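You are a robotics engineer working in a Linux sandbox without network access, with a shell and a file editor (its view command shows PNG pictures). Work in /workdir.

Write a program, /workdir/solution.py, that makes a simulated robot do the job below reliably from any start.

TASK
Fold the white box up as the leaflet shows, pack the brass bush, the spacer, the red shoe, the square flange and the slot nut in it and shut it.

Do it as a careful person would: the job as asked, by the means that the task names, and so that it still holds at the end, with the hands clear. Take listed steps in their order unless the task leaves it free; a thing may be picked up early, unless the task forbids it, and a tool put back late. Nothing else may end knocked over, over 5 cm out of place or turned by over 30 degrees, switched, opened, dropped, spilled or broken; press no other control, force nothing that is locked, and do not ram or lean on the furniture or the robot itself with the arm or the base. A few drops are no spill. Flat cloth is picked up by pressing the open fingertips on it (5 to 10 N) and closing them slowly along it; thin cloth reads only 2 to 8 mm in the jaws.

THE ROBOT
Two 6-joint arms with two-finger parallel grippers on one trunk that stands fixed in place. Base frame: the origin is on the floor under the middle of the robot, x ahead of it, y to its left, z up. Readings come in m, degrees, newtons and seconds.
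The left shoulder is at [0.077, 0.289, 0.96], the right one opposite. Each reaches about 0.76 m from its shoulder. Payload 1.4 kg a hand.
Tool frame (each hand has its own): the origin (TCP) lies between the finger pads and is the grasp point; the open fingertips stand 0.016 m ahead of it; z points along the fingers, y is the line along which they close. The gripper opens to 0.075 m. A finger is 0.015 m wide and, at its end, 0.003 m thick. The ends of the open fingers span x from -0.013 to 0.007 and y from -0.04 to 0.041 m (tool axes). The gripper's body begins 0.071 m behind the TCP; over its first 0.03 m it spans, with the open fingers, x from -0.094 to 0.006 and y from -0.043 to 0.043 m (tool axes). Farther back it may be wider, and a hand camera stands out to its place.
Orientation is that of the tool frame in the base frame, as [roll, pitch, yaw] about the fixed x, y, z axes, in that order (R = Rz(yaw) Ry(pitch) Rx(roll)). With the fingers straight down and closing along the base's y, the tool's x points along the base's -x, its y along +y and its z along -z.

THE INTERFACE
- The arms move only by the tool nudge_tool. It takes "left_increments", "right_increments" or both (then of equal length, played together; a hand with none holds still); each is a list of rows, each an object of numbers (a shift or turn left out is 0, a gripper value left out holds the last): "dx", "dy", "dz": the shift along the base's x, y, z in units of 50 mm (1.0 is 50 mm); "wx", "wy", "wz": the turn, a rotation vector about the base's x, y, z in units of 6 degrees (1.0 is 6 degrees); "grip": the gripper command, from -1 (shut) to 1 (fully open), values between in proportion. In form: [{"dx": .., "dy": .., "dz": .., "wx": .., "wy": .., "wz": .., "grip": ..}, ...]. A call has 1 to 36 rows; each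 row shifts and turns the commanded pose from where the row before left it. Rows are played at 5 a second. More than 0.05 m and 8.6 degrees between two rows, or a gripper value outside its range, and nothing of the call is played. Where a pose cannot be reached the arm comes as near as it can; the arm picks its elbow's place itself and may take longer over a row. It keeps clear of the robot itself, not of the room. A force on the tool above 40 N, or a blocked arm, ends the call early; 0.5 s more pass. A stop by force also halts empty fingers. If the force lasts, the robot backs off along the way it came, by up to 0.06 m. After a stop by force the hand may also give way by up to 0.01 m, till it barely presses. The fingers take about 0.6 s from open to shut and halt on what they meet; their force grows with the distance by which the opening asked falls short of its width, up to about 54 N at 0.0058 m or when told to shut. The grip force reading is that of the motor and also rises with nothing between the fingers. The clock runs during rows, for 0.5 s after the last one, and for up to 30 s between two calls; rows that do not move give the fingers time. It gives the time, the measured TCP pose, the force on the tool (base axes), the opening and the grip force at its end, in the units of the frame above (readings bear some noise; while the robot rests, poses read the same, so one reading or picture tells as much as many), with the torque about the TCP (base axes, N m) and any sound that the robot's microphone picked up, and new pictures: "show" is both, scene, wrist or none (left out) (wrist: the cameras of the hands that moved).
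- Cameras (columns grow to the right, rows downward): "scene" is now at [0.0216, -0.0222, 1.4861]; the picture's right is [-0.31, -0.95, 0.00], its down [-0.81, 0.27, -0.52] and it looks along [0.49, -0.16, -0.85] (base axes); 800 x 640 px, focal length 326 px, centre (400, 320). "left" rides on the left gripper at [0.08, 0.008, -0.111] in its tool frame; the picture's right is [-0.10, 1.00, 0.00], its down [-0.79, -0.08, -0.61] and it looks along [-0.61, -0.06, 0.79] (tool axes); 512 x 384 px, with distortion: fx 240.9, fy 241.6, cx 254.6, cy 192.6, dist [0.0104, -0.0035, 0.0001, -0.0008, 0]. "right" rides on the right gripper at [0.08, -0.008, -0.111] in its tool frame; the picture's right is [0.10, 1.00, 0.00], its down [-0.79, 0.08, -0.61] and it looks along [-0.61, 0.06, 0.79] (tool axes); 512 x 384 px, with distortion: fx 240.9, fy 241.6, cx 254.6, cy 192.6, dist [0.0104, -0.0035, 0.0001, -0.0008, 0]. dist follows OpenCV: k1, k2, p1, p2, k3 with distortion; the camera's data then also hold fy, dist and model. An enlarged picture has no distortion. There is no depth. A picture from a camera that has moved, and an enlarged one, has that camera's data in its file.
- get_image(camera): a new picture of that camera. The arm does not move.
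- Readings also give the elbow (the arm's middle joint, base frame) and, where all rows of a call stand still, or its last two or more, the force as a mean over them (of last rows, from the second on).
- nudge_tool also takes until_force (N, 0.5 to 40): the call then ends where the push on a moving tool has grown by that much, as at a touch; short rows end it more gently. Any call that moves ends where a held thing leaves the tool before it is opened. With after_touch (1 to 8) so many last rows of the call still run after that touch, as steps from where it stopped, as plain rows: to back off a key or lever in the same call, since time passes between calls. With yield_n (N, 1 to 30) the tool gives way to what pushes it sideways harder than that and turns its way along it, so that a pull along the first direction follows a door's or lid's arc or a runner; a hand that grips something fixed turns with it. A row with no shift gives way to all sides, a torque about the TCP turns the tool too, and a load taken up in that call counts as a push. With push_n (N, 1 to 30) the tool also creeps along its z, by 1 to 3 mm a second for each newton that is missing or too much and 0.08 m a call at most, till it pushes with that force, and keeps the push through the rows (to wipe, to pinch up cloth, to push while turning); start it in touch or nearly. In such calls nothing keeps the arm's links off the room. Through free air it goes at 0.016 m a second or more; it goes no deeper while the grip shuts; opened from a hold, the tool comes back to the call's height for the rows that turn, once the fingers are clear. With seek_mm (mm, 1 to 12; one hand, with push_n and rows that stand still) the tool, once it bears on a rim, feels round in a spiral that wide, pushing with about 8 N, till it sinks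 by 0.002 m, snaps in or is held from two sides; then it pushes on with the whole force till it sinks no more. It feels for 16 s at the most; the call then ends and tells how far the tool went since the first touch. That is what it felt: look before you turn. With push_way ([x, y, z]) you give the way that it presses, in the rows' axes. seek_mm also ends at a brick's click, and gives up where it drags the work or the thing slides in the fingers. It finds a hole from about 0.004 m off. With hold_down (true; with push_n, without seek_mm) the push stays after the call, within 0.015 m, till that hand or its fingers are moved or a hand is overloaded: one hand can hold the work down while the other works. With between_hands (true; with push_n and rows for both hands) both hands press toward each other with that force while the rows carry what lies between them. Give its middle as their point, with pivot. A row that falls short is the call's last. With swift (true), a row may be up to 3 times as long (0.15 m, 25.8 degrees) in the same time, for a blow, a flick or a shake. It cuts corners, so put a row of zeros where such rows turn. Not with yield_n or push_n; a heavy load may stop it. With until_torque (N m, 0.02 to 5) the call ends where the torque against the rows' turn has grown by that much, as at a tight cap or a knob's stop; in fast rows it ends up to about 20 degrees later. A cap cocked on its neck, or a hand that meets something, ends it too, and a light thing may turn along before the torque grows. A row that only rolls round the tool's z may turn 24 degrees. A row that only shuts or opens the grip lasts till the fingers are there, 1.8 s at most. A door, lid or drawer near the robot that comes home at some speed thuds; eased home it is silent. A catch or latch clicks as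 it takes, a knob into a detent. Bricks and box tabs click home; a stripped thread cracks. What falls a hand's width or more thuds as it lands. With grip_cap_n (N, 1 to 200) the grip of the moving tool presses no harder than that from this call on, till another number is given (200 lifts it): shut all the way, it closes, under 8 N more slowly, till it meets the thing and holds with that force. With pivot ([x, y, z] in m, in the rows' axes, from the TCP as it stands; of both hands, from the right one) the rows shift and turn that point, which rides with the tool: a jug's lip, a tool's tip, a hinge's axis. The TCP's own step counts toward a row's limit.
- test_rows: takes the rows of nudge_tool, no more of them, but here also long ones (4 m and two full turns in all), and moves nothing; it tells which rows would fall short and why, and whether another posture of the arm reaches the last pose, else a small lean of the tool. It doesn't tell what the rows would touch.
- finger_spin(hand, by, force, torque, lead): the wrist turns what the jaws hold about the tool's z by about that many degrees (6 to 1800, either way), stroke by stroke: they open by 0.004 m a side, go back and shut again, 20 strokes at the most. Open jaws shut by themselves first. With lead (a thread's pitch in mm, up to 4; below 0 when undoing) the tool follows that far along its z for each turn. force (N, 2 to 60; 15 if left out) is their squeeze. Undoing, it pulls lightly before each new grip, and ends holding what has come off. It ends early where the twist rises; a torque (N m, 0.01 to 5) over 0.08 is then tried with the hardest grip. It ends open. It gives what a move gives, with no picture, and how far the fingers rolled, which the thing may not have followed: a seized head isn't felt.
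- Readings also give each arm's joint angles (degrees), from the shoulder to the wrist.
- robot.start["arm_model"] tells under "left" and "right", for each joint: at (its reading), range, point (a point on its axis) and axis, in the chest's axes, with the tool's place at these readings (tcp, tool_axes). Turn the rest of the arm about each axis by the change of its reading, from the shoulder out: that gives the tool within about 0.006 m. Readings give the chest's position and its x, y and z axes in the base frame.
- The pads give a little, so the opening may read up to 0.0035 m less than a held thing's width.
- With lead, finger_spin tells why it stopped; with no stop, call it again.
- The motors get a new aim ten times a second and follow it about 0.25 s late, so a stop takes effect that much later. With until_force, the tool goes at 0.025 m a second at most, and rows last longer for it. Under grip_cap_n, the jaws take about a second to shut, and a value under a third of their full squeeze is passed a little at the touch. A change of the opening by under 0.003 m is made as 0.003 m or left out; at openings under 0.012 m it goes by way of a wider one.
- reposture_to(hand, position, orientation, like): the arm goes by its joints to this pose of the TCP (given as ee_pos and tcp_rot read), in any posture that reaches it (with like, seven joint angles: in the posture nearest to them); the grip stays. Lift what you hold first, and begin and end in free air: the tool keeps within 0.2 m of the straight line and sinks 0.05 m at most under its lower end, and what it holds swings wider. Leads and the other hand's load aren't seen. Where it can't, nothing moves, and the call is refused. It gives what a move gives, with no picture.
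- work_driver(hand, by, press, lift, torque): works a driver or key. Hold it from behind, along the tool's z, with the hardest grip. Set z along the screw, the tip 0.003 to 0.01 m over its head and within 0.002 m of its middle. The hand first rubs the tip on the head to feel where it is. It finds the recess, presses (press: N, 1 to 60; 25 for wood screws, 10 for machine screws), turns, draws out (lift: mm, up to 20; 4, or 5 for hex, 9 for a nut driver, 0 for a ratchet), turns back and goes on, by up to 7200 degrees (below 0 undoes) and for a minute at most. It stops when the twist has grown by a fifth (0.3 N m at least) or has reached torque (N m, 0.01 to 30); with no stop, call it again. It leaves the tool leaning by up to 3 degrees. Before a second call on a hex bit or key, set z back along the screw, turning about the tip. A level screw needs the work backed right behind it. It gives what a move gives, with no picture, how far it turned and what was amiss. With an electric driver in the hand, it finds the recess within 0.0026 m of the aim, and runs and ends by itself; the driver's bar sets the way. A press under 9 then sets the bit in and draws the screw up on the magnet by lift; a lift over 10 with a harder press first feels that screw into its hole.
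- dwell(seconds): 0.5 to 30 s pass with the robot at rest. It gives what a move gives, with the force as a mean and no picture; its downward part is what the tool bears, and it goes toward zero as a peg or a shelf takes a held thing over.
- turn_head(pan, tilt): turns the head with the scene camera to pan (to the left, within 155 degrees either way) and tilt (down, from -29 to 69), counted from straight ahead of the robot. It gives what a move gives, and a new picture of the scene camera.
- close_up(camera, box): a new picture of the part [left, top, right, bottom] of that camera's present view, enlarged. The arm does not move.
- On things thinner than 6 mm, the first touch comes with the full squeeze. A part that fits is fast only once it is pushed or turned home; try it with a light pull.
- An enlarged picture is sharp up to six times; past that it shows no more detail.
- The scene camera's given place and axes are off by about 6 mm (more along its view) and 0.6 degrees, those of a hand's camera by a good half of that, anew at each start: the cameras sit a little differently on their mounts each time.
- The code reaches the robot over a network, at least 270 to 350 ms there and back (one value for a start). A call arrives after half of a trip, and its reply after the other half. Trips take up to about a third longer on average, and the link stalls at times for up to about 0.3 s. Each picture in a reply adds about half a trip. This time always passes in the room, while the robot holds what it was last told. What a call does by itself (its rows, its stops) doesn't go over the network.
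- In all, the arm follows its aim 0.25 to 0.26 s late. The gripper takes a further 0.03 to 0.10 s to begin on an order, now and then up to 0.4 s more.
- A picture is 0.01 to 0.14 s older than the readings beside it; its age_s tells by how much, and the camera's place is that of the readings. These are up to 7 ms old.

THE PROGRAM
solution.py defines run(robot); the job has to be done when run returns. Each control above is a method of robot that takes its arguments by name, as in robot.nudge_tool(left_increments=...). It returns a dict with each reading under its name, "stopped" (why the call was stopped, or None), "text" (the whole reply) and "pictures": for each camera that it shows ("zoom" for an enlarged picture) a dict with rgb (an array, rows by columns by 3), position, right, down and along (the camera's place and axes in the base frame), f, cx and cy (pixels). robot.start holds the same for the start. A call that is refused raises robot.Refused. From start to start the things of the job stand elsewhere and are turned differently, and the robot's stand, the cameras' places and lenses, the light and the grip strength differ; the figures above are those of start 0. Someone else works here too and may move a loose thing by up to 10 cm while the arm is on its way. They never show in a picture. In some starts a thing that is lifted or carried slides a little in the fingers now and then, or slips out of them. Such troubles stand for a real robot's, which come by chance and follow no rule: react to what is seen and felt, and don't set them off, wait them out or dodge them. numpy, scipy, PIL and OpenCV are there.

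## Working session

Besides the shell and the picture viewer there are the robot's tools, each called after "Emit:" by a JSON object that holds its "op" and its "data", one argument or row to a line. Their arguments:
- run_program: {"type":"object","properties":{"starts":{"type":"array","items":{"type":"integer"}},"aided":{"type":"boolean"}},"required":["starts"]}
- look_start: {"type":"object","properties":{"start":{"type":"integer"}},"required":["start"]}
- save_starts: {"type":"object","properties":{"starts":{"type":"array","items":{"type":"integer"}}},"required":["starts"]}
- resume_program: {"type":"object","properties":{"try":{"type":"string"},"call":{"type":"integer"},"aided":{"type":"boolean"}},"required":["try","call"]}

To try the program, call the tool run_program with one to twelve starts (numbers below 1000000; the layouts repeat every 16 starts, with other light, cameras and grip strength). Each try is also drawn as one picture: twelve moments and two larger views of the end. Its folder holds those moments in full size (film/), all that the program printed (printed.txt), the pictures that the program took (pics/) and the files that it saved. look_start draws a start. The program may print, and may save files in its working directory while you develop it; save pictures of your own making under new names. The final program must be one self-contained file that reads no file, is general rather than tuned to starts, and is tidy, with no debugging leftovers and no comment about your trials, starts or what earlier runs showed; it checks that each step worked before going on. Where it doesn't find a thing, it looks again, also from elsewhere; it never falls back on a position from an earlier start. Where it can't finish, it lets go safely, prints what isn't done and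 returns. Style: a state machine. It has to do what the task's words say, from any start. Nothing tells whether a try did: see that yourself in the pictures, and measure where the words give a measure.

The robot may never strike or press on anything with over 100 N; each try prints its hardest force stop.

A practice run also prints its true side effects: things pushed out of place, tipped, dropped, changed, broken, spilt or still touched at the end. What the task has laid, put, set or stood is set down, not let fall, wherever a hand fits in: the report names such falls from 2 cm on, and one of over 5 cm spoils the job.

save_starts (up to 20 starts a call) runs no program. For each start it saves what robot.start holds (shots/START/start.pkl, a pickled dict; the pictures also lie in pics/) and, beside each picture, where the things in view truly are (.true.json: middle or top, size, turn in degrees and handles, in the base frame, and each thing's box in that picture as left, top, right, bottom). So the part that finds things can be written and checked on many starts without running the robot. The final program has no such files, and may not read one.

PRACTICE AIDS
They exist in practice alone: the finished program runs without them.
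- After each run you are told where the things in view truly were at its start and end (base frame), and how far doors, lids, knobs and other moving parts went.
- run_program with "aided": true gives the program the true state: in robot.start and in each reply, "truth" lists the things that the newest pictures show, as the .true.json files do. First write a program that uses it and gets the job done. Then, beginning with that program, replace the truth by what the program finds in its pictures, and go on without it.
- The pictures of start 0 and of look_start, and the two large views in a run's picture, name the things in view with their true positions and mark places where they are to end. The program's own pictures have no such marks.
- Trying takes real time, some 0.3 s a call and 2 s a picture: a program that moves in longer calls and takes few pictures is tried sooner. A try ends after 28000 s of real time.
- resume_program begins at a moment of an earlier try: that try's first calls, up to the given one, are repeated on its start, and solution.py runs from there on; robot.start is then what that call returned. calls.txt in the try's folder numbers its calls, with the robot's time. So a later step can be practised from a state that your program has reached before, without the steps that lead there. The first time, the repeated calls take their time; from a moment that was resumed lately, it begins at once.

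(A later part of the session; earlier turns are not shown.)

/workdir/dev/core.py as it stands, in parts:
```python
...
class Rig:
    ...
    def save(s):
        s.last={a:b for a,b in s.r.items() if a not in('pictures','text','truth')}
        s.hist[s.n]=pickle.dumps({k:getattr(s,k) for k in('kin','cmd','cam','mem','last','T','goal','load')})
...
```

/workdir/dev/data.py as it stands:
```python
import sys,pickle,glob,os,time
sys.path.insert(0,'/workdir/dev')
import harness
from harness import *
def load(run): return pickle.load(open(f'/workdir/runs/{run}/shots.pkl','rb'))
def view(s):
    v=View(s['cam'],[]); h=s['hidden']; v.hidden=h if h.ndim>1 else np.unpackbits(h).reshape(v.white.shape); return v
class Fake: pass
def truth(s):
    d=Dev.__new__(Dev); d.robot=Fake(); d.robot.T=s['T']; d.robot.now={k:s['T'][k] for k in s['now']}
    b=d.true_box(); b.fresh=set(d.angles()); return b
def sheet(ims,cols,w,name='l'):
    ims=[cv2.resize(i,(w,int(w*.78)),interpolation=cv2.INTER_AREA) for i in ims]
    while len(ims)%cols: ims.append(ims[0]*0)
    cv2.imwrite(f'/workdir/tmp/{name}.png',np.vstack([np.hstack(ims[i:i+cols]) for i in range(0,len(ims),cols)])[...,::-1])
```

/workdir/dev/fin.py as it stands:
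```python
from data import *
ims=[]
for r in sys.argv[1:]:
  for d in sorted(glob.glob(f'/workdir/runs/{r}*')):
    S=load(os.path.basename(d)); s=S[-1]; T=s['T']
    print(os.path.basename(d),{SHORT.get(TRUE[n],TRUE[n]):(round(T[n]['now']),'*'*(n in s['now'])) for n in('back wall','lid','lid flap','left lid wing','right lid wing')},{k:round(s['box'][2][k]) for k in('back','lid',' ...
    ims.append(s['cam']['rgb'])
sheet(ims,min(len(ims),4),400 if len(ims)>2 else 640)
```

```bash
cd /workdir; cat dev/src/a_base.py dev/src/d_cell.py
```

```text
"""Folds the white mailer box, packs five parts in it and shuts it.

The box frame has its origin on the table under the middle of the floor, Y toward the front wall and
Z up. Places in it are given in millimetres, places in the base frame in metres, angles in degrees.
"""
import contextlib
import copy
import functools
import itertools
import re
from collections import Counter, namedtuple

import cv2
import numpy as np
from scipy.ndimage import map_coordinates
from scipy.spatial import ConvexHull
from scipy.spatial.transform import Rotation

X, Y, Z = np.eye(3)


class Setback(Exception):
    """A step did not work; it may be tried again."""


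class Slip(Setback):
    """The jaws have lost their hold."""


# ---------------------------------------------------------------------------------------- geometry

def vec(*values):
    return np.array(values, float)


def unit(v):
    return v / (np.linalg.norm(v, axis=-1, keepdims=True) + 1e-12)


def dot(a, b):
    return (a * b).sum(-1, keepdims=True)


def sin(degrees):
    return np.sin(np.radians(degrees))


def cos(degrees):
    return np.cos(np.radians(degrees))


def wrap(degrees, period=360):
    return (degrees + period / 2) % period - period / 2


def skew(v):
    return np.array([[0, -v[2], v[1]], [v[2], 0, -v[0]], [-v[1], v[0], 0]])


def exp_rot(v):
    return cv2.Rodrigues(np.array(v, float))[0]


def log_rot(R):
    return Rotation.from_matrix(R).as_rotvec()


def turn(axis, degrees):
    return exp_rot(axis * np.radians(degrees))


def tilt(toward, degrees):
    """The turn that swings hanging fingers toward a level direction."""
    return turn(np.cross(toward, Z), degrees)


def hanging(x_axis):
    """Tool orientation with the fingers straight down."""
    return np.c_[x_axis, np.cross(-Z, x_axis), -Z]


def ahead(lean):
    """Tool orientation with the jaws along Y and the fingers leaning toward X."""
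    return tilt(X, lean) @ hanging(-X)


def corners(xs, ys, zs):
    return np.array([(x, y, z) for x in xs for y in ys for z in zs], float)


# -------------------------------------------------------------------------------------------- arms

OPEN = 75

# A tool pose in the base frame, the opening in mm (None keeps it) and the wrench that the tool exerts.
Way = namedtuple("Way", "p R gap load", defaults=(None, np.zeros(6)))


def between(start, goal, share):
    return Way(start.p + share * (goal.p - start.p), exp_rot(share * log_rot(goal.R @ start.R.T)) @ start.R,
               goal.gap, start.load + share * (goal.load - start.load))


def fingertip(R, y=0.0):
    """The lowest point of a finger's end (tool axes, mm) at the place y along the jaws."""
    return vec(np.clip(-40 * R[2, 0], -6, 6), y, 16)


def hand_hulls(gap):
    """Convex pieces of a hand (tool axes, mm): two fingers, rail, motor and camera."""
    sections = ((16, -6, 6.5, 0, 3), (-35, -53, 7, 1, 17), (-54, -95, 7.5, 2, 24), (-72, -95, 7.5, 2, 27))
    fingers = [np.vstack([corners((x0, x1), (side * (gap / 2 + y0), side * (gap / 2 + y1)), (z,))
                          for z, x0, x1, y0, y1 in sections]) for side in (1, -1)]
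    return fingers + [corners((-95, 8), (-43, 43), (-92, -65)), corners((-74, -14), (-30, 30), (-190, -92)),
                      corners((-14, 95), (-20, 20), (-132, -100))]


def clearance(way, points):
    """About how many millimetres the hand stays away from points."""
    local = np.c_[1000 * (points - way.p) @ way.R, np.ones(len(points))]
    return min((local @ ConvexHull(hull).equations.T).max(1).min() for hull in hand_hulls(way.gap))


class Arm:
    """Kinematics of one arm, a fitted model of how it differs from its readings, and its command."""

    JOINTS = [0, 1, 3, 4, 5, 6]
    STIFFNESS = vec(320, 360, 320, 16, 14, 10)
    FLEX = vec(1, 1, 1, 12, 12, 12) / 1000
    SEED = vec(20, 20, 100, 50, 90, 0)
    BULK = np.vstack(hand_hulls(0)[2:]) / 1000

    def __init__(self, name, start):
        model, chest = start["arm_model"][name], vec(*start["chest position"])
        self.name = name
        self.zero, self.range, self.points, axes = (
            np.array(model[key], float)[self.JOINTS] for key in ("at", "range", "point", "axis"))
        self.points += chest
        self.axes = axes / np.linalg.norm(axes, axis=1)[:, None]
        self.tcp = model["tcp"] + chest
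        self.tool = Rotation.from_matrix(np.transpose(model["tool_axes"])).as_matrix()
        self.errors = np.zeros(24)
        self.lessons = []
        self.trim = np.zeros(3)
        self.vigour, self.adrift = 1.0, False
        self.update(start)
        self.yield_command()

    def update(self, reply):
        self.q = vec(*reply[self.name + "_joint angles"])[self.JOINTS]
        self.gap = 1000 * reply[self.name + "_finger_gap"]
        self.read = (vec(*reply[self.name + "_ee_pos"]),
                     Rotation.from_euler("xyz", reply[self.name + "_tcp_rot"], degrees=True).as_matrix())

    def yield_command(self):
        """Takes the present pose as the commanded one, as the robot does after a stop."""
        self.command, self.aim = self.read, self.pose()

    def pose(self):
        error = self.error(self.q)
        return Way(self.read[0] + error[3:], exp_rot(error[:3]) @ self.read[1])

    def chain(self, q):
        R, t, points, axes = np.eye(3), np.zeros(3), [], []
        for point, axis, angle in zip(self.points, self.axes, np.radians(q - self.zero)):
            points.append(R @ point + t)
            axes.append(R @ axis)
            step = exp_rot(axes[-1] * angle)
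            R, t = step @ R, step @ (t - points[-1]) + points[-1]
        p, points, axes = R @ self.tcp + t, np.array(points), np.array(axes)
        return p, R @ self.tool, points, np.vstack([np.cross(axes, p - points).T, axes.T])

    def solve(self, p, R, q=SEED):
        """Joint angles for a pose as read, and whether they reach it."""
        weight = vec(1, 1, 1, 0.2, 0.2, 0.2)
        for _ in range(60):
            now_p, now_R, _, J = self.chain(q)
            miss = weight * np.r_[p - now_p, log_rot(R @ now_R.T)]
            if np.linalg.norm(miss) < 1e-4:
                break
            J = J * weight[:, None]
            step = np.degrees(J.T @ np.linalg.solve(J @ J.T + 1e-4 * np.eye(6), miss))
            q, before = np.clip(q + step * min(1, 20 / np.abs(step).max()), *self.range.T), q
            if np.abs(q - before).max() < 1e-2:
                break
        return q, np.linalg.norm(miss) < 1e-3

    def basis(self, q):
        """Turn and shift of the hand per unit of joint offset, sag, shoulder error and camera mount."""
        p, R, points, J = self.chain(q)
        masses = ((1, 1.3, points[1:3].mean(0)), (2, 1.0, points[2:4].mean(0)), (3, 0.45, points[4]),
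                  (4, 0.4, points[5]), (5, 0.7, p + R @ vec(-0.04, 0, -0.09)))
        gravity = [sum(-9.8 * mass * (at - points[j]) @ np.cross(Z, J[3:, j]) for link, mass, at in masses
                       if link >= j) for j in range(6)]
        J, one, none = np.roll(J, 3, 0), np.eye(3), np.zeros((3, 3))
        return np.hstack([J * 0.03, J * gravity * [0, 0.001, 0.001, 0.008, 0.008, 0.008],
                          np.vstack([one, -skew(p - self.points[0])]) * 0.012, np.vstack([none, one]) * 0.01,
                          np.vstack([R, skew(R @ vec(0.08, 0, -0.111)) @ R]) * 0.006, np.vstack([none, R]) * 0.005])

    def error(self, q):
        return self.basis(q)[:, :18] @ self.errors[:18]

    def learn(self, rows, misses):
        """Refits the error model with more measurements, each scaled by its uncertainty."""
        self.lessons.append((rows, rows @ self.errors + misses))
        A, b = (np.concatenate(part) for part in zip(*self.lessons))
        self.errors = np.linalg.solve(A.T @ A + np.eye(len(self.errors)), A.T @ b)

    def finger(self, y=0.0):
        """Where a fingertip is, with the links bent by their load."""
        hand = self.pose()
        lever, flex = hand.R @ fingertip(hand.R, y) / 1000, self.chain(self.q)[3] @ (self.FLEX * self.torques())
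        return hand.p + lever - flex[:3] - np.cross(flex[3:], lever)

    def feel(self, height, y=0.0):
        """Learns from a fingertip that is pressed on something of known height."""
        tip = self.finger(y)
        row = np.r_[np.cross(tip - self.read[0], Z), Z] @ self.basis(self.q) * (np.arange(24) < 18)
        if abs(height - tip[2]) < 0.008:
            self.learn(row[None] / 0.001, vec(height - tip[2]) / 0.001)

    def order(self, way, q=SEED):
        """The pose to command so that the tool truly stands at a way and exerts its load, the joints, their room."""
        for _ in range(2):
            error = self.error(q)
            p, R = way.p - error[3:], exp_rot(-error[:3]) @ way.R
            q, reached = self.solve(p, R, q)
        now_p, now_R, _, J = self.chain(q)
        wound = q + np.degrees(self.vigour * J.T @ way.load * (1 / self.STIFFNESS + self.FLEX))
        wound_p, wound_R = self.chain(wound)[:2]
        room = min(np.min([q, wound] - self.range[:, 0]), np.min(self.range[:, 1] - [q, wound]), q[2] - 20)
        bulk = wound_p + self.BULK @ wound_R.T
        off_trunk = 1000 * np.maximum(bulk[:, 0] - 0.16, np.abs(bulk[:, 1]) - 0.24).min()
        room = max(min(room, off_trunk - 6), 0) if reached and off_trunk > 0 else -1.0
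        return (p + self.trim + wound_p - now_p, wound_R @ now_R.T @ R), q, room

    def give(self, way, push):
        """The millimetres by which the arm yields to a downward push of a fingertip that does not slide."""
        J = self.chain(self.order(way)[1])[3][:3]
        return 1000 * self.vigour * push / np.linalg.inv(J * (1 / self.STIFFNESS + self.FLEX) @ J.T)[2, 2]

    def margin(self, ways):
        """The least room in degrees that the joints have at these ways; below zero if out of reach."""
        least, q = 90.0, self.SEED
        for way in ways:
            _, q, room = self.order(way, q)
            least = min(least, room)
            if least < 0:
                break
        return least

    def way_at(self, q, gap=None):
        (p, R), error = self.chain(q)[:2], self.error(q)
        return Way(p + error[3:], exp_rot(error[:3]) @ R, gap)

    def above(self, way, height):
        """An unloaded way some millimetres over this one; drawn toward the shoulder or leaning where joints run out."""
        inward = unit((self.points[0] - way.p) * (1, 1, 0))
        for share in (0, 0.15, 0.3):
            option = Way(way.p + (Z + share * inward) * height / 1000, way.R, way.gap)
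            if self.margin([option]) > 3:
                return option
        q = self.order(way)[1]
        for _ in range(6):
            miss = way.p + Z * height / 1000 - self.way_at(q).p
            q[:3] += np.degrees(np.linalg.lstsq(self.chain(q)[3][:3, :3], miss, rcond=0.05)[0])
            q = np.clip(q, np.maximum(self.range[:, 0] + 4, vec(-180, -180, 24, -180, -180, -180)), self.range[:, 1] - 4)
        return self.way_at(q, way.gap)

    def torques(self):
        """What the joints exert, from how far they lag behind their command."""
        p, R = self.chain(self.q)[:2]
        wound = self.solve(self.command[0] - self.trim + p - self.read[0], self.command[1] @ self.read[1].T @ R, self.q)[0]
        return self.STIFFNESS * np.radians(wound - self.q)

    def effort(self):
        """The force that the tool exerts."""
        J, weight = self.chain(self.q)[3], 1 / vec(0.8, 1.0, 0.8, 0.15, 0.12, 0.1)
        return np.linalg.lstsq(J[:3].T * weight[:, None], self.torques() * weight, rcond=None)[0]


# ------------------------------------------------------------------------------------------ motion

class Cell:
    """The robot: moves along ways and pictures with corrected cameras."""

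    def __init__(self, robot):
        self.robot = robot
        self.left, self.right = Arm("left", robot.start), Arm("right", robot.start)
        self.arms = self.left, self.right
        self.scene = robot.start["pictures"]["scene"]
        self.scene_error = np.zeros(6)
        self.clicks = 0
        self.table = self.edge = self.line = None

    def other(self, arm):
        return self.right if arm is self.left else self.left

    def call(self, control, **arguments):
        try:
            reply = getattr(self.robot, control)(**arguments)
        except self.robot.Refused as refusal:
            raise Setback(f"{control} was refused: {refusal}") from None
        self.clicks += str(reply.get("heard")).count("click")
        if "left_ee_pos" in reply:
            for arm in self.arms:
                arm.update(reply)
        return reply

    def plan(self, courses, step, swing):
        """Commands that take the arms through their ways on straight lines, step (mm) or swing (degrees) at a time."""
        commands, joints = [], {arm: arm.q for arm in courses}
        for number in range(len(next(iter(courses.values())))):
            legs = {arm: ([arm.aim, *ways][number], ways[number]) for arm, ways in courses.items()}
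            count = int(0.98 + max(max(0.5, 1000 * np.linalg.norm(goal.p - start.p) / step,
                                       np.degrees(np.linalg.norm(log_rot(goal.R @ start.R.T))) / swing,
                                       np.linalg.norm((goal.load - start.load)[:3]) / 5) for start, goal in legs.values()))
            for share in np.arange(1, count + 1) / count:
                commands.append({})
                for arm, (start, goal) in legs.items():
                    order, joints[arm], room = arm.order(between(start, goal, share), joints[arm])
                    if room < 0:
                        raise Setback(f"the {arm.name} arm cannot reach far enough")
                    commands[-1][arm] = Way(*order, goal.gap)
        return commands

    def play(self, commands, holding=False, **options):
        """Sends commands as rows. Card that springs out of the jaws ends a call; the rest is then sent anew."""
        while commands:
            last = {arm: Way(*arm.command) for arm in commands[0]}
            rows, owners = {arm: [] for arm in last}, []
            for number, command in enumerate(commands[:30]):
                deltas = {arm: np.r_[(way.p - last[arm].p) / 0.05, np.degrees(log_rot(way.R @ last[arm].R.T)) / 6]
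                          for arm, way in command.items()}
                parts = int(1.02 + max(max(np.linalg.norm(delta[:3]), np.linalg.norm(delta[3:]) / 1.4)
                                       for delta in deltas.values()))
                if len(owners) + parts > 36:
                    break
                for arm, way in command.items():
                    row = dict(zip(("dx", "dy", "dz", "wx", "wy", "wz"), map(float, deltas[arm] / parts)))
                    if way.gap is not None:
                        row["grip"] = float(np.clip(2 * way.gap / OPEN - 1, -1, 1))
                    rows[arm] += [row] * parts
                owners, last = owners + [number] * parts, command
            resting = {arm: (arm.read, arm.command) for arm in self.arms if arm not in rows}
            reply = self.call("nudge_tool", **{arm.name + "_increments": rows[arm] for arm in rows}, **options)
            trouble = reply["stopped"] or "".join(re.findall(r".*(?:reach|commanded pose).*", reply["text"]))
            if not trouble:
                for arm, way in last.items():
                    arm.command = way[:2]
                commands = commands[owners[-1] + 1:]
                continue
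            for arm in rows:
                arm.yield_command()
            for holder, (read, pressing) in resting.items():
                holder.command = read
                self.play([{holder: Way(*pressing)}] * 2)
            self.left.adrift = self.right.adrift = True
            row = re.search(r"row (\d+).*left the tool", trouble)
            if not row:
                raise Setback(f"a move was stopped ({trouble})")
            if holding:
                raise Slip("what the jaws held has slipped out")
            commands = commands[owners[int(row[1]) - 1]:]

    def anchor(self, arm):
        """A stop leaves the commanded pose known only roughly; this sets it anew, in free air."""
        p, R = arm.command
        self.call("reposture_to", hand=arm.name, position=p.tolist(), like=np.insert(arm.q, 2, 0).tolist(),
                  orientation=Rotation.from_matrix(R).as_euler("xyz", degrees=True).tolist())
        arm.adrift = False

    def move(self, arm, ways, step=30, swing=7, rest=0, along=None, **options):
        """Takes an arm through ways, and the other arm at the same time through the ways given as along."""
        courses = {arm: ways, self.other(arm): along} if along else {arm: ways}
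        commands = self.plan(courses, step, swing)
        try:
            self.play(commands + commands[-1:] * rest, **options)
        except Setback as trouble:
            if "force" in str(trouble) and any(way.load[2] < -10 for way in ways):
                arm.vigour = max(0.85 * arm.vigour, 0.6)
            raise
        for moved, course in courses.items():
            moved.aim = course[-1]._replace(gap=None)
            if not moved.aim.load.any() and np.linalg.norm(moved.read[0] - moved.command[0]) > 0.04:
                moved.yield_command()
                moved.adrift = True
                raise Setback(f"the {moved.name} hand has not followed its command")

    def travel(self, arm, goal, **options):
        """Swings the joints evenly to a way in free air, high over what stands beyond the yellow line."""
        def heights(way):
            points = way.p + np.vstack(hand_hulls(OPEN)) @ way.R.T / 1000
            beyond = self.line is not None and points[:, 1].max() > self.line + 0.01 and points[:, 0].max() > self.edge + 0.2
            return points[:, 2].min(), self.table + 0.15 if beyond else 0

        _, end, room = arm.order(goal)
        if room < 0:
            raise Setback(f"the {arm.name} arm cannot reach far enough")
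        begin, ways = arm.order(arm.aim, arm.q)[1], []
        count = int(np.abs(end - begin).max() / 8) + 1
        for share in np.arange(1, count) / count:
            q = begin + share * (end - begin)
            way = arm.way_at(q, goal.gap)
            low, needed = heights(way)
            dip = max((1 - share) * heights(arm.aim)[0] + share * heights(goal)[0], needed) - low
            raised = arm.above(way, 1000 * dip) if dip > 0.002 else way
            ways.append(raised if arm.order(raised, q)[2] > 0 else way)
        self.move(arm, [*ways, goal], step=40, swing=8, **options)
        if arm.adrift:
            self.anchor(arm)
        else:
            arm.trim = np.clip(arm.trim + 0.2 * (goal.p - arm.pose().p), -0.006, 0.006)

    def rise(self, arm, height):
        """Takes the load off, then lifts the hand by some millimetres."""
        eased = [arm.aim._replace(load=np.zeros(6))] * 2 if arm.aim.load.any() else []
        self.move(arm, [*eased, arm.above(arm.aim, height)])

    def park(self, arm):
        """Swings the arm out to its side, where it hides nothing from the scene camera."""
        aside = Way(*arm.chain(vec(-45, 0, 95, 72, 90, 0))[:2])
        if np.linalg.norm(arm.aim.p - aside.p) > 0.03:
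            self.travel(arm, aside)

    def hulls(self):
        """Convex pieces of both arms in the base frame."""
        cube, pieces = corners(*[(-0.045, 0.045)] * 3), []
        for arm in self.arms:
            hand, joints = arm.pose(), arm.chain(arm.q)[2]
            pieces += [hand.p + hull @ hand.R.T / 1000 for hull in hand_hulls(arm.gap)]
            pieces += [np.vstack([a + cube, b + cube]) for a, b in zip(joints[1:-1], joints[2:])]
        return pieces

    def hand_view(self, arm):
        camera = self.call("get_image", camera=arm.name)["pictures"][arm.name]
        own, hulls = 9 * self.arms.index(arm), self.hulls()
        return View(corrected(camera, arm.basis(arm.q) @ arm.errors, arm.read[0]),
                    hulls[own:own + 3] + hulls[9 - own:18 - own])

    def scene_view(self, middle=None, radius=0.0):
        """A new picture of the scene camera, or of its part round a point."""
        if middle is None:
            camera = self.call("get_image", camera="scene")["pictures"]["scene"]
        else:
            half = self.scene["f"] * radius / np.linalg.norm(middle - self.scene["position"])
            u, v = project(self.scene, middle)
            window = [float(edge) for edge in (u - half, v - 0.8 * half, u + half, v + 0.8 * half)]
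            camera = self.call("close_up", camera="scene", box=window)["pictures"]["zoom"]
        return View(corrected(camera, self.scene_error, self.scene["position"]), self.hulls())

    def face(self, point):
        """Turns the head to a point."""
        ray = point - self.scene["position"]
        pan, down = np.degrees([np.arctan2(ray[1], ray[0]), np.arctan2(-ray[2], np.hypot(*ray[:2]))])
        self.scene = self.call("turn_head", pan=float(pan), tilt=float(min(down, 69)))["pictures"]["scene"]
```

```bash
cd /workdir; cat dev/src/b_box.py; tail -32 runs/117_start38/log.txt | cut -c1-200
```

```text
# --------------------------------------------------------------------------------------------- box

CARD, WALL, LID = 2.8, 49.3, 153.1
Panel = namedtuple("Panel", "parent hinge out outline")


def make_panels():
    """The flat blank: each panel's parent, a point of its crease, the way it sticks out, its outline."""
    def both(half):
        return half + [(-x, y) for x, y in half[::-1]]

    panels = {
        "floor": (None, (0, 0), Y, both([(86.5, -81.5), (86.5, 81.5)])),
        "front": ("floor", (0, 81.5), Y, both([(87, 81.5), (87, 130.7)])),
        "top": ("front", (0, 130.7), Y, both([(83.4, 130.7), (83.4, 137.4)])),
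        "inner": ("top", (0, 137.4), Y,
                  both([(83.4, 137.4), (81.2, 183.7), (65, 183.7), (63, 186.6), (31, 186.6), (29, 183.7)])),
        "back": ("floor", (0, -81.5), -Y, both([(86.5, -130.9), (86.5, -81.5)])),
        "lid": ("back", (0, -130.9), -Y, both([(82.5, -284), (82.5, -130.9)])),
        "tuck": ("lid", (0, -284), -Y, both([(65.4, -323), (76.4, -284)]))}
    for sign, side in ((1, "far"), (-1, "near")):
        for name, parent, (hinge_x, hinge_y), out, outline in (
                (side, "floor", (86.5, 0), sign * X, [(86.5, -78.5), (135.7, -78.5), (135.7, 78.5), (86.5, 78.5)]),
                (side + " front ear", side, (86.5, 78.5), Y,
                 [(89.7, 78.5), (133.7, 78.5), (133.7, 117.5), (124.3, 137.6), (89.7, 137.6)]),
                (side + " back ear", side, (86.5, -78.5), -Y,
                 [(89.7, -135), (124.3, -135), (133.7, -114.5), (133.7, -78.5), (89.7, -78.5)]),
                (side + " wing", "lid", (82.5, -215), sign * X,
                 [(82.5, -136.5), (82.5, -277), (122.6, -261), (122.6, -181), (114, -165), (106, -153),
                  (98, -145), (90, -139.5)])):
            panels[name] = (parent, (sign * hinge_x, hinge_y), out, [(sign * x, y) for x, y in outline][::sign])
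    return {name: Panel(parent, vec(*hinge, CARD / 2), out, np.array(outline, "f4"))
            for name, (parent, hinge, out, outline) in panels.items()}


def make_rim(step=3):
    """Points on the panels' outlines: panel number, place, outward normal and whether the card is cut there."""
    rim = []
    for number, outline in [*enumerate(panel.outline for panel in PANELS.values()), *((0, slot) for slot in SLOTS)]:
        for a, b in zip(outline, np.roll(outline, -1, 0)):
            count = int(np.linalg.norm(b - a) / step)
            normal = unit(b - a)[::-1] * (1, -1)
            for k in range(count):
                point = a + (b - a) * (k + 0.5) / count
                beyond = tuple(map(float, point + 0.6 * normal))
                cut = any(outline is slot for slot in SLOTS) or all(
                    cv2.pointPolygonTest(panel.outline, beyond, False) < 0 for panel in PANELS.values())
                rim.append((number, *point, *normal, cut))
    rim = np.array(rim)
    flat = np.zeros((len(rim), 1))
    return rim[:, 0].astype(int), np.c_[rim[:, 1:3], flat + CARD / 2], np.c_[rim[:, 3:5], flat], rim[:, 5] > 0


def make_chart():
    """The number of the panel at each millimetre of the flat blank, 255 beside it."""
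    chart = np.full((700, 700), 255, "u1")
    for number, outline in [*enumerate(panel.outline for panel in PANELS.values()), *((255, slot) for slot in SLOTS)]:
        cv2.fillPoly(chart, [((outline + 350) * 16).astype("i4")], number, shift=4)
    return chart


PANELS = make_panels()
SLOTS = [np.array([(x - 18, 72.4), (x - 18, 76.7), (x + 18, 76.7), (x + 18, 72.4)], "f4") for x in (47, -47)]
RIM_PANEL, RIM_POINT, RIM_NORMAL, RIM_CUT = make_rim()
CHART = make_chart()


def hangs_on(name, hinge):
    return name == hinge or name is not None and hangs_on(PANELS[name].parent, hinge)


CARRIED = np.array([[hangs_on(name, hinge) for hinge in PANELS] for name in PANELS])

# How a flap is bent: where on its crease, the way it sticks out, its length, how far behind the crease a finger may
# stand, the pull that keeps this finger there, the angle and force of the last press, and the angle to be kept.
Flap = namedtuple("Flap", "hinge out length room brace peak press enough heave", defaults=(0,))
SIDES, LID_FLAPS = ("far", "near"), ("far wing", "near wing", "tuck")
FLAPS = {"top": Flap(PANELS["top"].hinge, Y, 53, 44, 4, 154, 6, 56, 34),
         "tuck": Flap(PANELS["tuck"].hinge, -Y, 39, 49, 1, 122, 0, 46),
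         **{side: Flap(PANELS[side].hinge - 50 * Y, PANELS[side].out, WALL, 59, 4, 165, 19, 80) for side in SIDES},
         **{wing: Flap(PANELS[wing].hinge - 5 * Y, PANELS[wing].out, 40.1, 50, 1, 174, 14, 94)
            for wing in ("far wing", "near wing")}}


def set_after(peak):
    """The angle that a crease keeps after it was bent this far."""
    return 0.6 * max(peak - 15, 0)


class Box:
    """Where the box stands and how far each crease is bent."""

    def __init__(self, x, y, yaw, table, angles=None):
        self.origin, self.yaw, self.R = vec(x, y, table), yaw, turn(Z, yaw)
        self.angles = dict(angles or dict.fromkeys(PANELS, 0.0))

    def changed(self, shift=(0, 0, 0), **angles):
        return Box(*(self.origin[:2] + shift[:2]), self.yaw + shift[2], self.origin[2], {**self.angles, **angles})

    def moved(self, pivot, shift, spin):
        """The box shifted and turned about one of its points."""
        turned = self.changed((0, 0, spin))
        return turned.changed((*(self.place(pivot) + shift - turned.place(pivot))[:2], 0))

    def slope(self, name):
        """How far a flap is bent; the top counts as one with the inner wall, and the back with the lid."""
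        return self.angles[name] + self.angles[{"top": "inner", "back": "lid"}.get(name, "floor")]

    def place(self, point):
        return self.origin + point @ self.R.T / 1000

    def local(self, p):
        return 1000 * (p - self.origin) @ self.R

    def way(self, point, R, tip, force=np.zeros(3), gap=None):
        """The way that puts a point of the tool (tip) on a point of the box and exerts a force there."""
        R, force = self.R @ R, self.R @ force
        lever = R @ tip / 1000
        return Way(self.place(point) - lever, R, gap, np.r_[force, np.cross(lever, force)])

    def frames(self):
        """For each panel the turn and shift from the flat blank to its present place in the box frame."""
        frames = {None: (np.eye(3), np.zeros(3))}
        for name, panel in PANELS.items():
            R, t = frames[panel.parent]
            bend = tilt(panel.out, self.angles[name])
            frames[name] = R @ bend, R @ (panel.hinge - bend @ panel.hinge) + t
        return tuple(np.array(part) for part in zip(*(frames[name] for name in PANELS)))

    def edges(self):
        """The rim points in the box frame."""
        R, t = (part[RIM_PANEL] for part in self.frames)
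        return np.einsum("nij,nj->ni", R, RIM_POINT) + t

    def covers(self, eye, targets):
        """For rays from the eye to targets (box frame), the share of the way at which they first meet card."""
        R, t = self.frames
        start, along = (eye - t)[:, None] @ R, (targets - eye) @ R
        share = (CARD / 2 * (1 + np.sign(start[..., 2] - CARD / 2)) - start[..., 2]) / (along[..., 2] + 1e-9)
        column, row = (np.clip(start[..., k] + share * along[..., k] + 350.5, 0, 699).astype(int) for k in (0, 1))
        return np.where((CHART[row, column] == np.arange(len(R))[:, None]) & (share > 0), share, np.inf).min(0)


# ------------------------------------------------------------------------------------------- parts

class Part(namedtuple("Part", "round tiers bore colour tolerance slot")):
    """Whether it is round, its length and width at some heights, its bore (all mm), its tint and its place in the box."""

    @property
    def length(self):
        return self.tiers[0][0]

    def span(self, across):
        return self.tiers[0][0 if across else 1]

    def rings(self, yaw):
        """Points (mm) round each tier, and the level directions out of them."""
        ring = CIRCLE if self.round else CIRCLE / np.abs(CIRCLE).max(1, keepdims=True)
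        rings = np.array([ring * (length / 2, width / 2, 0) + height * Z for length, width, height in self.tiers])
        return rings @ turn(Z, yaw).T, (ring if self.round else np.trunc(ring)) @ turn(Z, yaw).T

    def silhouette(self, yaw, sight):
        """Points (mm) at which the part's colour is seen to end along a line of sight, and the directions out of it."""
        rings, out = self.rings(yaw)
        points = rings[dot(rings - sight * rings[..., 2:] / sight[2], out)[..., 0].argmax(0), np.arange(len(out))]
        if self.bore:
            return np.vstack([points, CIRCLE[::2] * self.bore / 2 + self.tiers[-1][2] * Z]), np.vstack([out, -CIRCLE[::2]])
        return points, out


CIRCLE = np.array([(cos(angle), sin(angle), 0) for angle in np.arange(5.625, 360, 11.25)])
PARTS = {
    "brass bush": Part(True, [(38, 38, 0), (38, 38, 3), (28, 28, 20)], 0, (0.04, -0.4, -0.65), (0.08, 0.17, 0.45), (-44, -31)),
    "spacer": Part(True, [(42, 42, 0), (42, 42, 17)], 0, (-0.48, 0.62, -0.75), (0.17, 0.2, 0.7), (44, -31)),
    "red shoe": Part(False, [(52, 26, 0), (52, 26, 18)], 0, (0.95, 0.05, -0.85), (0.2, 0.2, 0.6), (-38, 31)),
    "square flange": Part(False, [(46, 46, 16)], 26, (-0.15, 0.31, 0.14), (0.06, 0.08, 0.5), (40, 29)),
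    "slot nut": Part(False, [(32, 30, 0), (32, 30, 8), (32, 18, 20)], 0, (-0.13, 0.26, -1.6), (0.15, 0.25, 0.35), (-1, -33))}

# The room kept for the other job's things, from the yellow line's front end; the taller ones stand farther back.
NEIGHBOURS = np.vstack([corners((depth - 0.02, depth, depth + 0.02), np.arange(start, 0.3, 0.02), np.arange(top, 0, -0.02))
                        for depth, start, top in ((0.09, 0.095, 0.025), (0.21, 0.045, 0.045), (0.31, 0.045, 0.125))])

# The middle of a part's foot and the heading of its length.
Spot = namedtuple("Spot", "p yaw")


def crown(name, spot):
    """Points round the tiers of a part."""
    return spot.p + np.vstack(PARTS[name].rings(spot.yaw)[0]) / 1000


def grip(place, heading, lean, gap):
    """The way at which the fingers stand on both sides of a part's foot."""
    R = turn(Z, heading) @ ahead(lean)
    middle = R @ vec(0, 0, 8)
    return Way(place + vec(-middle[0], -middle[1], 4.5 - R[2] @ fingertip(R)) / 1000, R, gap)
== inspect 539 1266.1
541 locate [ 400.3 -102.9] 1.5 [0.96]   | 
== shut 543 1272.3
545 by l [ 399.7 -103.7] 1.4 [0.96] box[0 2 1] -0  | 
546 clamp:1079 l [ 0 74  7] [ 0 83  7] g9.4/11 F [ 0  0 -1] ft4 box[0 3 1] -0 top=84  
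547 clamp:1082 l [ 2 72  8] [ 2 82  8] g9.4/13 F [  0   0 -16] ft18 box[0 3 1] -0   
549 by r [ 398.5 -100.3] 1.6 [0.91]   | 
550 lift_lid:1590 r [  81 -235   18] g2.7/10 F [-1  0  2] ft2  fW=96  
551 lift_lid:1591 r [  79 -134  141] g3.5/7 F [ 0  2 -2] ft4 box[-1 -1  6] -1 tilt3 front=90 fW=94 lid=2 far=90  
552 lift_lid:1592 r [  64 -198   93] [  94 -198   96] g30.0/0 F [ 1 -1 -6] ft1 box[-2 -2  1] -2 front=90 fW=95 lid=7  
555 locate [ 397.2 -103. ] -0.2 [0.96]  fB=85 | top~188/180 fF~84/90
558 shut:1569 r [  0 -53 158] g0.0 F [ 1  9 -6] ft12  tuck=60 lid=24  
559 unclamp:1086 l [ 3 67  8] [ 2 91  8] g24.6/0 F [ 0 -1 -2] ft3 box[3 5 1] -2 inner=94 tuck=56  
560 unclamp:1087 l [  0 175  93] [ -1 199  93] g24.6/0 F [ 0  0 -1] ft4 box[3 5 1] -2 tuck=48 lid=21  
561 shut:1573 r [  0  10 131] g0.0 F [ 0  0 -2] ft4 box[3 5 1] -2 lid=46 top=85 back=90  
562 shut:1574 r [ -1 -87  38] [ -1 -25  79] g74.9 F [ 0  2 -3] ft3 box[ 3 15  1] -2 lid=54 fB=90 nB=90 tuck=49  
563 locate [399.7 -89.5] -1.8 [0.91] box[0 2 1] -0  | top~92/85
== tuck_in 563 1336.5
565 tuck_in:1613 l [ 1 45 83] g0.0 F [ 0 -3  0] ft3 box[ 0 17  1] 1 tuck=123 lid=45  
565 tuck_in:1613 r [  0 -82  42] [ -2 -24  90] g74.9 F [ 0  3 -4] ft6 box[ 0 17  1] 1   
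566 tuck_in:1615 l [-5 77 49] g0.0 F [-1 -1  7] ft6 box[ 1 20  1] 1 tuck=117 lid=70  
566 tuck_in:1615 r [  0 -77  42] [-2 -7 70] g74.9 F [  1   3 -16] ft13 box[ 1 20  1] 1   
567 tuck_in:1617 l [  1 100  62] g0.0 F [0 0 1] ft4 box[ 1 21  1] 1 tuck=93 back=89 lid=76  
567 tuck_in:1617 r [  0 -79  40] [-2 -8 65] g74.9 F [  1   0 -10] ft6 box[ 1 21  1] 1   
568 tuck_in:1618 r [  1 -78  45] [-2 -7 66] g74.9 F [  2   2 -22] ft18 box[ 1 21  1] 1 tuck=95 back=90 lid=74  
== inspect 570 1352.2
573 locate [400.4 -70.7] -1.2 [0.89] box[1 2 1] 0 tuck=68 lid=40 | tuck~80/68 lid~84/40
== press_lid 573 1361.3
575 press_lid:1632 l [-1 45 49] [-1 75 50] g30.0/0 F [ 0  0 -9] ft10 box[1 2 1] 0 nB=87 fB=87  
== inspect 576 1374.8
578 locate [400.5 -70.6] -1.2 [0.9] box[1 2 1] 0  | tuck~80/68 lid~84/40
end {'tuck': 68.4, 'near wing': 96.6, 'lid': 39.9}
```

```bash
cd /workdir; cat data.py fin.py; ls runs/117_start38/pics | tail -12; ls runs/117_start38; tail -40 runs/117_start32/log.txt | grep -v "^==" | cut -c1-200 | tail -26
```

```text
608_right.json
608_right.png
614_zoom.json
614_zoom.png
622_zoom.json
622_zoom.png
633_zoom.json
633_zoom.png
638_zoom.json
638_zoom.png
639_zoom.json
639_zoom.png
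calls.pkl
calls.txt
film
film.png
log.txt
pics
printed.txt
saves.pkl
shots.pkl
solution.py
536 shut:1573 r [ -1   6 127] g0.0 F [ 0  1 -1] ft4 box[4 3 1] -0   
537 shut:1574 r [  0 -86  36] [  0 -23  78] g74.9 F [ 0  0 -1] ft0 box[4 3 1] -0   
538 locate [ 451.6 -100.3] -1.0 [0.8] box[4 3 1] -0  | fW~44/97 tuck~103/89
540 tuck_in:1613 l [ 0 66 49] g0.0 F [ 0 -5 -2] ft6 box[ 4 -2  1] -0 tuck=88 lid=92  
540 tuck_in:1613 r [ -1 -84  34] [ -1 -17  69] g74.9 F [0 1 0] ft2 box[ 4 -2  1] -0   
541 tuck_in:1615 l [-2 62 60] g0.0 F [0 1 2] ft4 box[ 4 -2  1] -0   
541 tuck_in:1615 r [ -1 -84  32] [ -2 -13  57] g74.9 F [ 0  0 -2] ft3 box[ 4 -2  1] -0   
542 tuck_in:1617 l [ 0 97 62] g0.0 F [-1  2  3] ft4 box[ 4 -2  1] -0   
542 tuck_in:1617 r [  1 -89  34] [  1 -18  55] g74.9 F [ 0  1 -4] ft2 box[ 4 -2  1] -0   
543 tuck_in:1618 r [  1 -91  33] [  0 -18  49] g74.9 F [ 0  0 -4] ft4 box[ 4 -2  1] -0 lid=93 tuck=87  
548 locate [ 450.6 -107. ] -1.0 [0.93] box[5 5 1] -0  | nB~84/90 back~93/88
550 shut:1569 r [  0 -24 129] g0.0 F [ 0  1 -2] ft2 box[5 5 1] -0 far=89  
551 shut:1573 r [ -2   7 129] g0.0 F [ 0  0 -1] ft3 box[5 5 1] -0   
552 shut:1574 r [ -1 -86  36] [ -2 -24  78] g74.9 F [ 0  0 -1] ft2 box[5 5 1] -0   
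553 locate [ 450.8 -106.6] -0.9 [0.91] box[5 5 1] -0  | fW~50/97
555 tuck_in:1613 l [ 1 52 56] g0.0 F [ 0 -1  0] ft4 box[5 5 1] -0   
555 tuck_in:1613 r [  0 -80  37] [  0 -15  73] g74.9 F [ 0  1 -2] ft1 box[5 5 1] -0   
556 tuck_in:1615 l [-1 62 60] g0.0 F [0 1 2] ft4 box[5 5 1] -0   
556 tuck_in:1615 r [ -2 -83  34] [ -2 -12  58] g74.9 F [ 0  1 -3] ft3 box[5 5 1] -0   
557 tuck_in:1617 l [ 0 98 63] g0.0 F [-1  2  3] ft4 box[5 5 1] -0   
557 tuck_in:1617 r [ -1 -89  33] [ -1 -18  55] g74.9 F [ 0  0 -3] ft2 box[5 5 1] -0   
558 tuck_in:1618 r [ -1 -92  33] [ -2 -18  49] g74.9 F [ 0  0 -3] ft4 box[5 5 1] -0   
563 locate [ 450.5 -109. ] -0.9 [0.91] box[5 7 1] -0  | back~96/88
565 press_lid:1632 l [-4 46 46] [-4 76 48] g30.1/0 F [ 0  0 -6] ft9 box[5 7 1] -0 top=90 tuck=84 inner=91 lid=94  
568 locate [ 450.3 -106.6] -0.9 [0.92] box[6 5 1] -0  | nB~84/90 back~93/88
end {'near back ear': 89.5, 'back': 87.6}cat: data.py: No such file or directory
cat: fin.py: No such file or directory
```

```bash
cd /workdir; cat dev/data.py dev/fin.py; ls dev; python3 -c "
from PIL import Image
import glob
a=[Image.open(f'runs/117_start38/pics/{n}_zoom.png').convert('RGB') for n in (614,622,633,638)]
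W=Image.new('RGB',(1600,1280))
for i,x in enumerate(a): W.paste(x.resize((800,640)),(800*(i%2),640*(i//2)))
W.save('tmp/l.png')"
```

```text
import sys,pickle,glob,os,time
sys.path.insert(0,'/workdir/dev')
import harness
from harness import *
def load(run): return pickle.load(open(f'/workdir/runs/{run}/shots.pkl','rb'))
def view(s):
    v=View(s['cam'],[]); h=s['hidden']; v.hidden=h if h.ndim>1 else np.unpackbits(h).reshape(v.white.shape); return v
class Fake: pass
def truth(s):
    d=Dev.__new__(Dev); d.robot=Fake(); d.robot.T=s['T']; d.robot.now={k:s['T'][k] for k in s['now']}
    b=d.true_box(); b.fresh=set(d.angles()); return b
def sheet(ims,cols,w,name='l'):
    ims=[cv2.resize(i,(w,int(w*.78)),interpolation=cv2.INTER_AREA) for i in ims]
    while len(ims)%cols: ims.append(ims[0]*0)
    cv2.imwrite(f'/workdir/tmp/{name}.png',np.vstack([np.hstack(ims[i:i+cols]) for i in range(0,len(ims),cols)])[...,::-1])
from data import *
ims=[]
for r in sys.argv[1:]:
  for d in sorted(glob.glob(f'/workdir/runs/{r}*')):
    S=load(os.path.basename(d)); s=S[-1]; T=s['T']
    print(os.path.basename(d),{SHORT.get(TRUE[n],TRUE[n]):(round(T[n]['now']),'*'*(n in s['now'])) for n in('back wall','lid','lid flap','left lid wing','right lid wing')},{k:round(s['box'][2][k]) for k in('back','lid','tuck')},s['now'][:30] if 0 else '')
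    ims.append(s['cam']['rgb'])
sheet(ims,min(len(ims),4),400 if len(ims)>2 else 640)
__pycache__
brief.sh
build.py
c_vision_114.bak
core.py
data.py
e_job_072.bak
e_job_094.bak
e_job_103.bak
exp.py
f_job_094.bak
f_job_103.bak
f_job_106.bak
fake.py
fin.py
fricplot.py
harness.py
job.py
kin.py
layout.py
rows.py
sheet.py
show.sh
src
sub.py
t1.py
t2.py
t3.py
t4.py
t5.py
t6.py
t7.py
th7.pkl
vis.py
```

View /workdir/tmp/l.png

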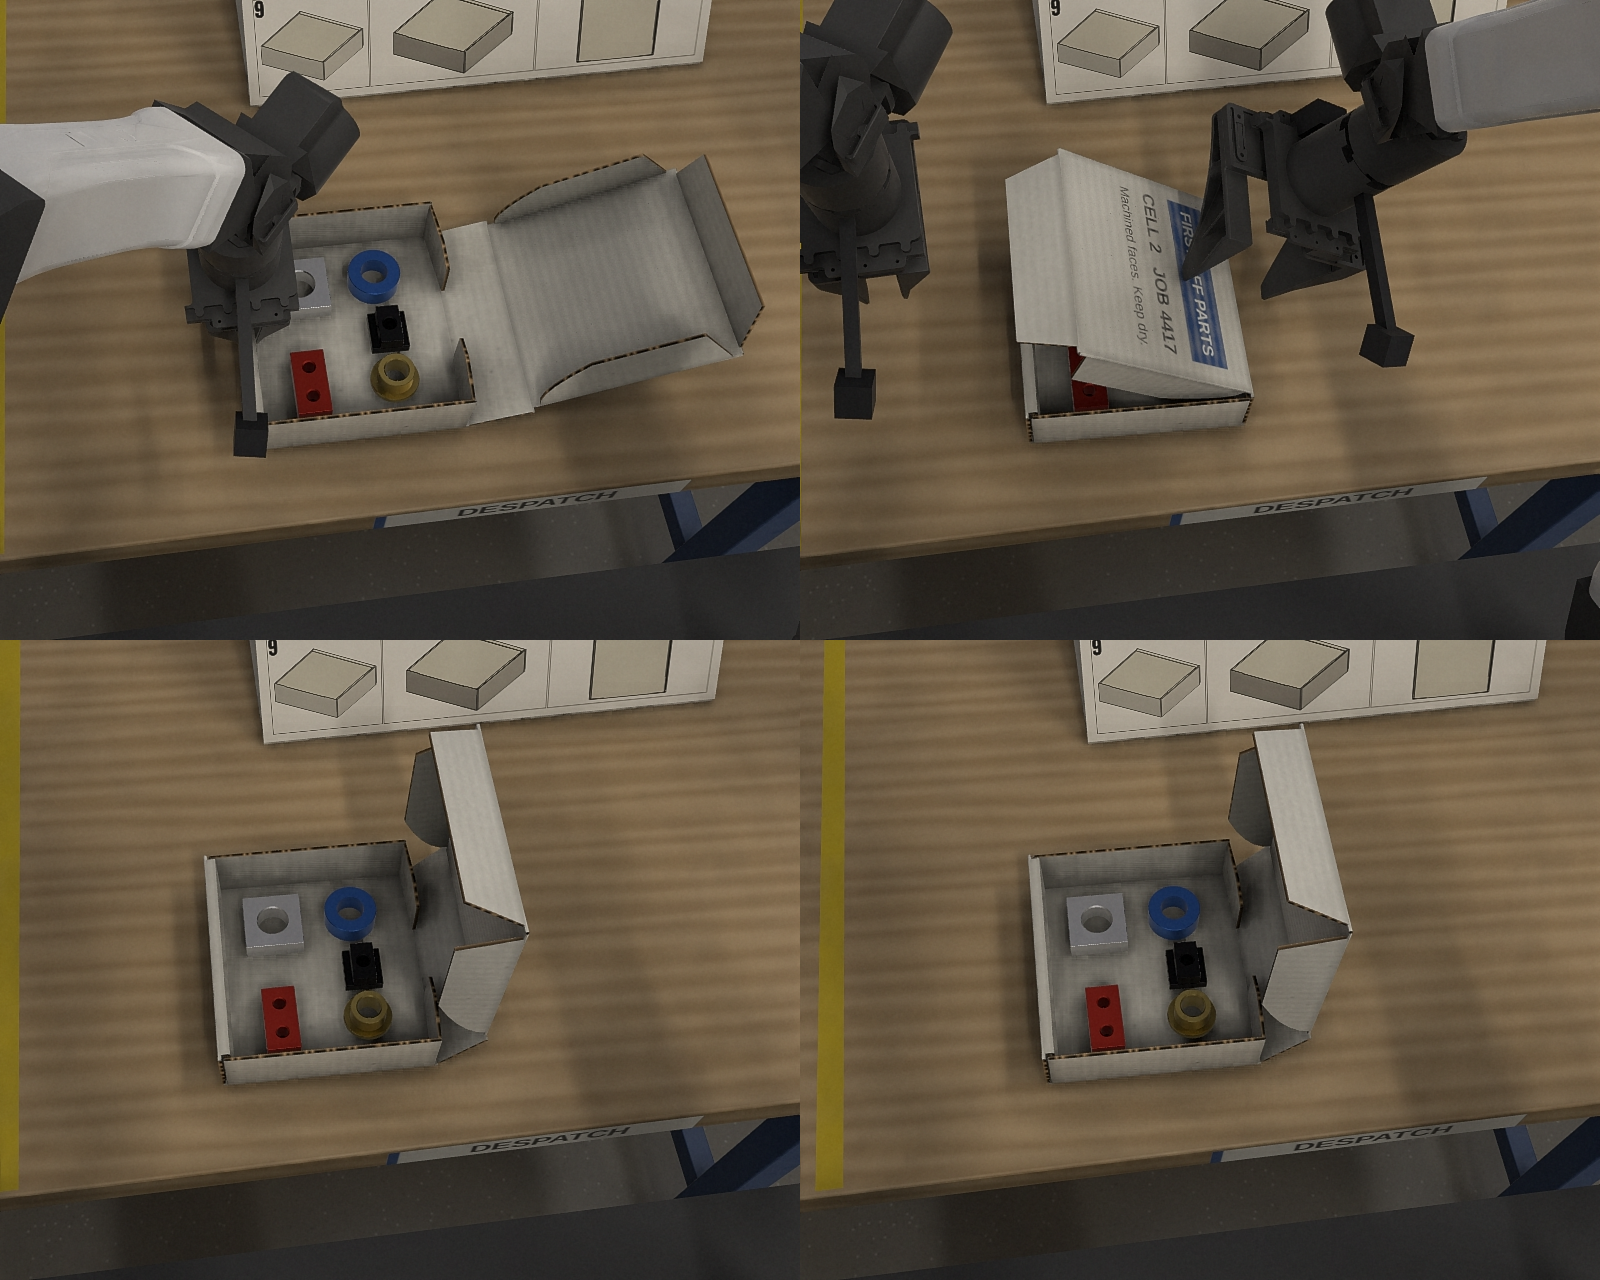

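```bash
cd /workdir; dev/brief.sh 117_start41 | cut -c1-700 | tail -9; grep -n "route\|SETBACK" runs/117_start41/log.txt | cut -c1-150| tail -32; grep -B6 -A1 "SETBACK the left arm cannot" runs/117_start{32,40,41}/log.txt | cut -c18-170
```

```text
117_start41
0 survey: | 23 make_room: nut.l21 **what the jaws held has slipped out** | 38 make_room: nut.l21 | 53 place_blank: <63 locate 0.98 tuck~5/-0> | 65 place_blank: | 82 place_blank: | 97 measure:
126 fold_sides: far=15 far=36 far=68 near=22 <161 by 0.98 near~16/22> near=41 near=73 far=85 near=89 | 205 fold_front_ears: **the left arm cannot reach far enough** | 222 fold_front_ears:
240 crease_inner: inner=2,top=3,near=89 inner=4,top=5,front=-0,near=89 inner=18,front=16,top=120,near=91 top=123,far=84 inner=8,top=66,front=13,near=89
272 roll_front: 287!! | 297 fold_back_ears: | 326 fold_lid_flaps: . fW=39 fW=84 fW=100 | 366 fold_lid_flaps: . nW=36 nW=75 nW=98 | 404 fold_lid_flaps: tuck=23 tuck=40 tuck=70 | 432 pack: bush.l47 | 447 pack: spacer.l41 | 462 pack: shoe.l21 | 477 pack: flange.None flange.l21 | 492 pack: flange.None nut.r28 | 507 pack: flange.None **no hand can bring the remaining parts into the box** | 510 pack: flange.None **no hand can bring the remaining parts into the box** | 513 pack: flange.None **no hand can bring the remaining parts into the box**

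12:route slot nut ('left', 21, 0, -81, 0) 0.1
19:SETBACK what the jaws held has slipped out
26:route slot nut ('left', 21, 0, -78, 0) 0.3
152:SETBACK the left arm cannot reach far enough
326:route brass bush ('left', 47, 0, 49, 3) 4.2
339:route spacer ('left', 41, 0, -13, -9) 22.3
351:route red shoe ('left', 21, 0, 7, 3) 0.4
363:route square flange None 2.9
364:route square flange ('left', 21, 90, -9, 0) 0.2
376:route square flange None 6.2
377:route slot nut ('right', 28, 0, -1, 3) 2.2
389:route square flange None 6.1
390:SETBACK no hand can bring the remaining parts into the box
395:route square flange None 4.8
396:SETBACK no hand can bring the remaining parts into the box
401:route square flange None 5.3
402:SETBACK no hand can bring the remaining parts into the box
log.txt-219 by r [ 447.8 -139.5] -0.6 [0.92] box[6 0 1] 1  | 
log.txt-220 hold:1067 r [  2 -60   4] g0.0 F [  0   0 -21] ft20 box[7 0 1] 1   
log.txt-222 by l [ 450.4 -140.3] -0.9 [0.81] box[4 0 1] 1  | 
log.txt-223 fold_ear:1231 l [ 19 146  11] [ 69 146  17] g50.4/0 F [0 0 1] ft1 box[4 0 1] 1 fF=46  
log.txt-224 fold_ear:1233 l [54 59 11] [124  58  17] g70.3/0 F [ 1 -1  0] ft4 box[4 0 1] 1 fF=140 far=81  
log.txt-225 fold_ear:1234 l [69 48 13] [90 48 15] g22.0/1 F [-1  0  2] ft7 box[4 0 1] 1 fF=156 far=90  
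log.txt:SETBACK the left arm cannot reach far enough
log.txt-== recover 225 555.2

log.txt-160 by r [ 417.1 -110.2] 0.2 [0.9] box[11 -6  1] 1  | 
log.txt-161 hold:1067 r [  1 -58   4] g0.0 F [  0   0 -22] ft19 box[12 -6  1] 1   
log.txt-163 by l [ 419.2 -108.6] -0.0 [0.78] box[10 -7  1] 1  | 
log.txt-164 fold_ear:1231 l [ 69 145  13] [ 19 145  19] g50.4/0 F [-1  2  3] ft2 box[10 -7  1] 1 fF=45  
log.txt-165 fold_ear:1233 l [129  55  11] [59 55 19] g70.4/0 F [ 0 -1 -2] ft8 box[10 -7  1] 1 fF=135 far=83  
log.txt-166 fold_ear:1234 l [89 47 12] [65 47 14] g24.6/0 F [ 0 -1  0] ft6 box[10 -7  1] 1 fF=149 far=82  
log.txt:SETBACK the left arm cannot reach far enough
log.txt-== recover 166 415.9

log.txt-207 by r [ 447.8 -120.7] 1.8 [0.93] box[ 2 -9  1] -1  | 
log.txt-208 hold:1067 r [  1 -59   4] g0.0 F [  0   0 -20] ft21 box[ 2 -9  1] -1   
log.txt-210 by l [ 450.6 -121.1] 1.7 [0.8] box[-1 -9  1] -1  | 
log.txt-211 fold_ear:1231 l [ 16 146  16] [ 67 147  16] g50.5/0 F [0 1 3] ft1 box[-1 -9  1] -1 fF=46  
log.txt-212 fold_ear:1233 l [120  58  12] [50 59 14] g70.5/0 F [1 0 3] ft2 box[-1 -9  1] -1 fF=142 far=82  
log.txt-213 fold_ear:1234 l [66 46 17] [87 46 17] g21.9/0 F [0 1 2] ft4 box[-1 -9  1] -1 fF=154 far=87  
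log.txt:SETBACK the left arm cannot reach far enough
log.txt-== recover 213 502.1
```

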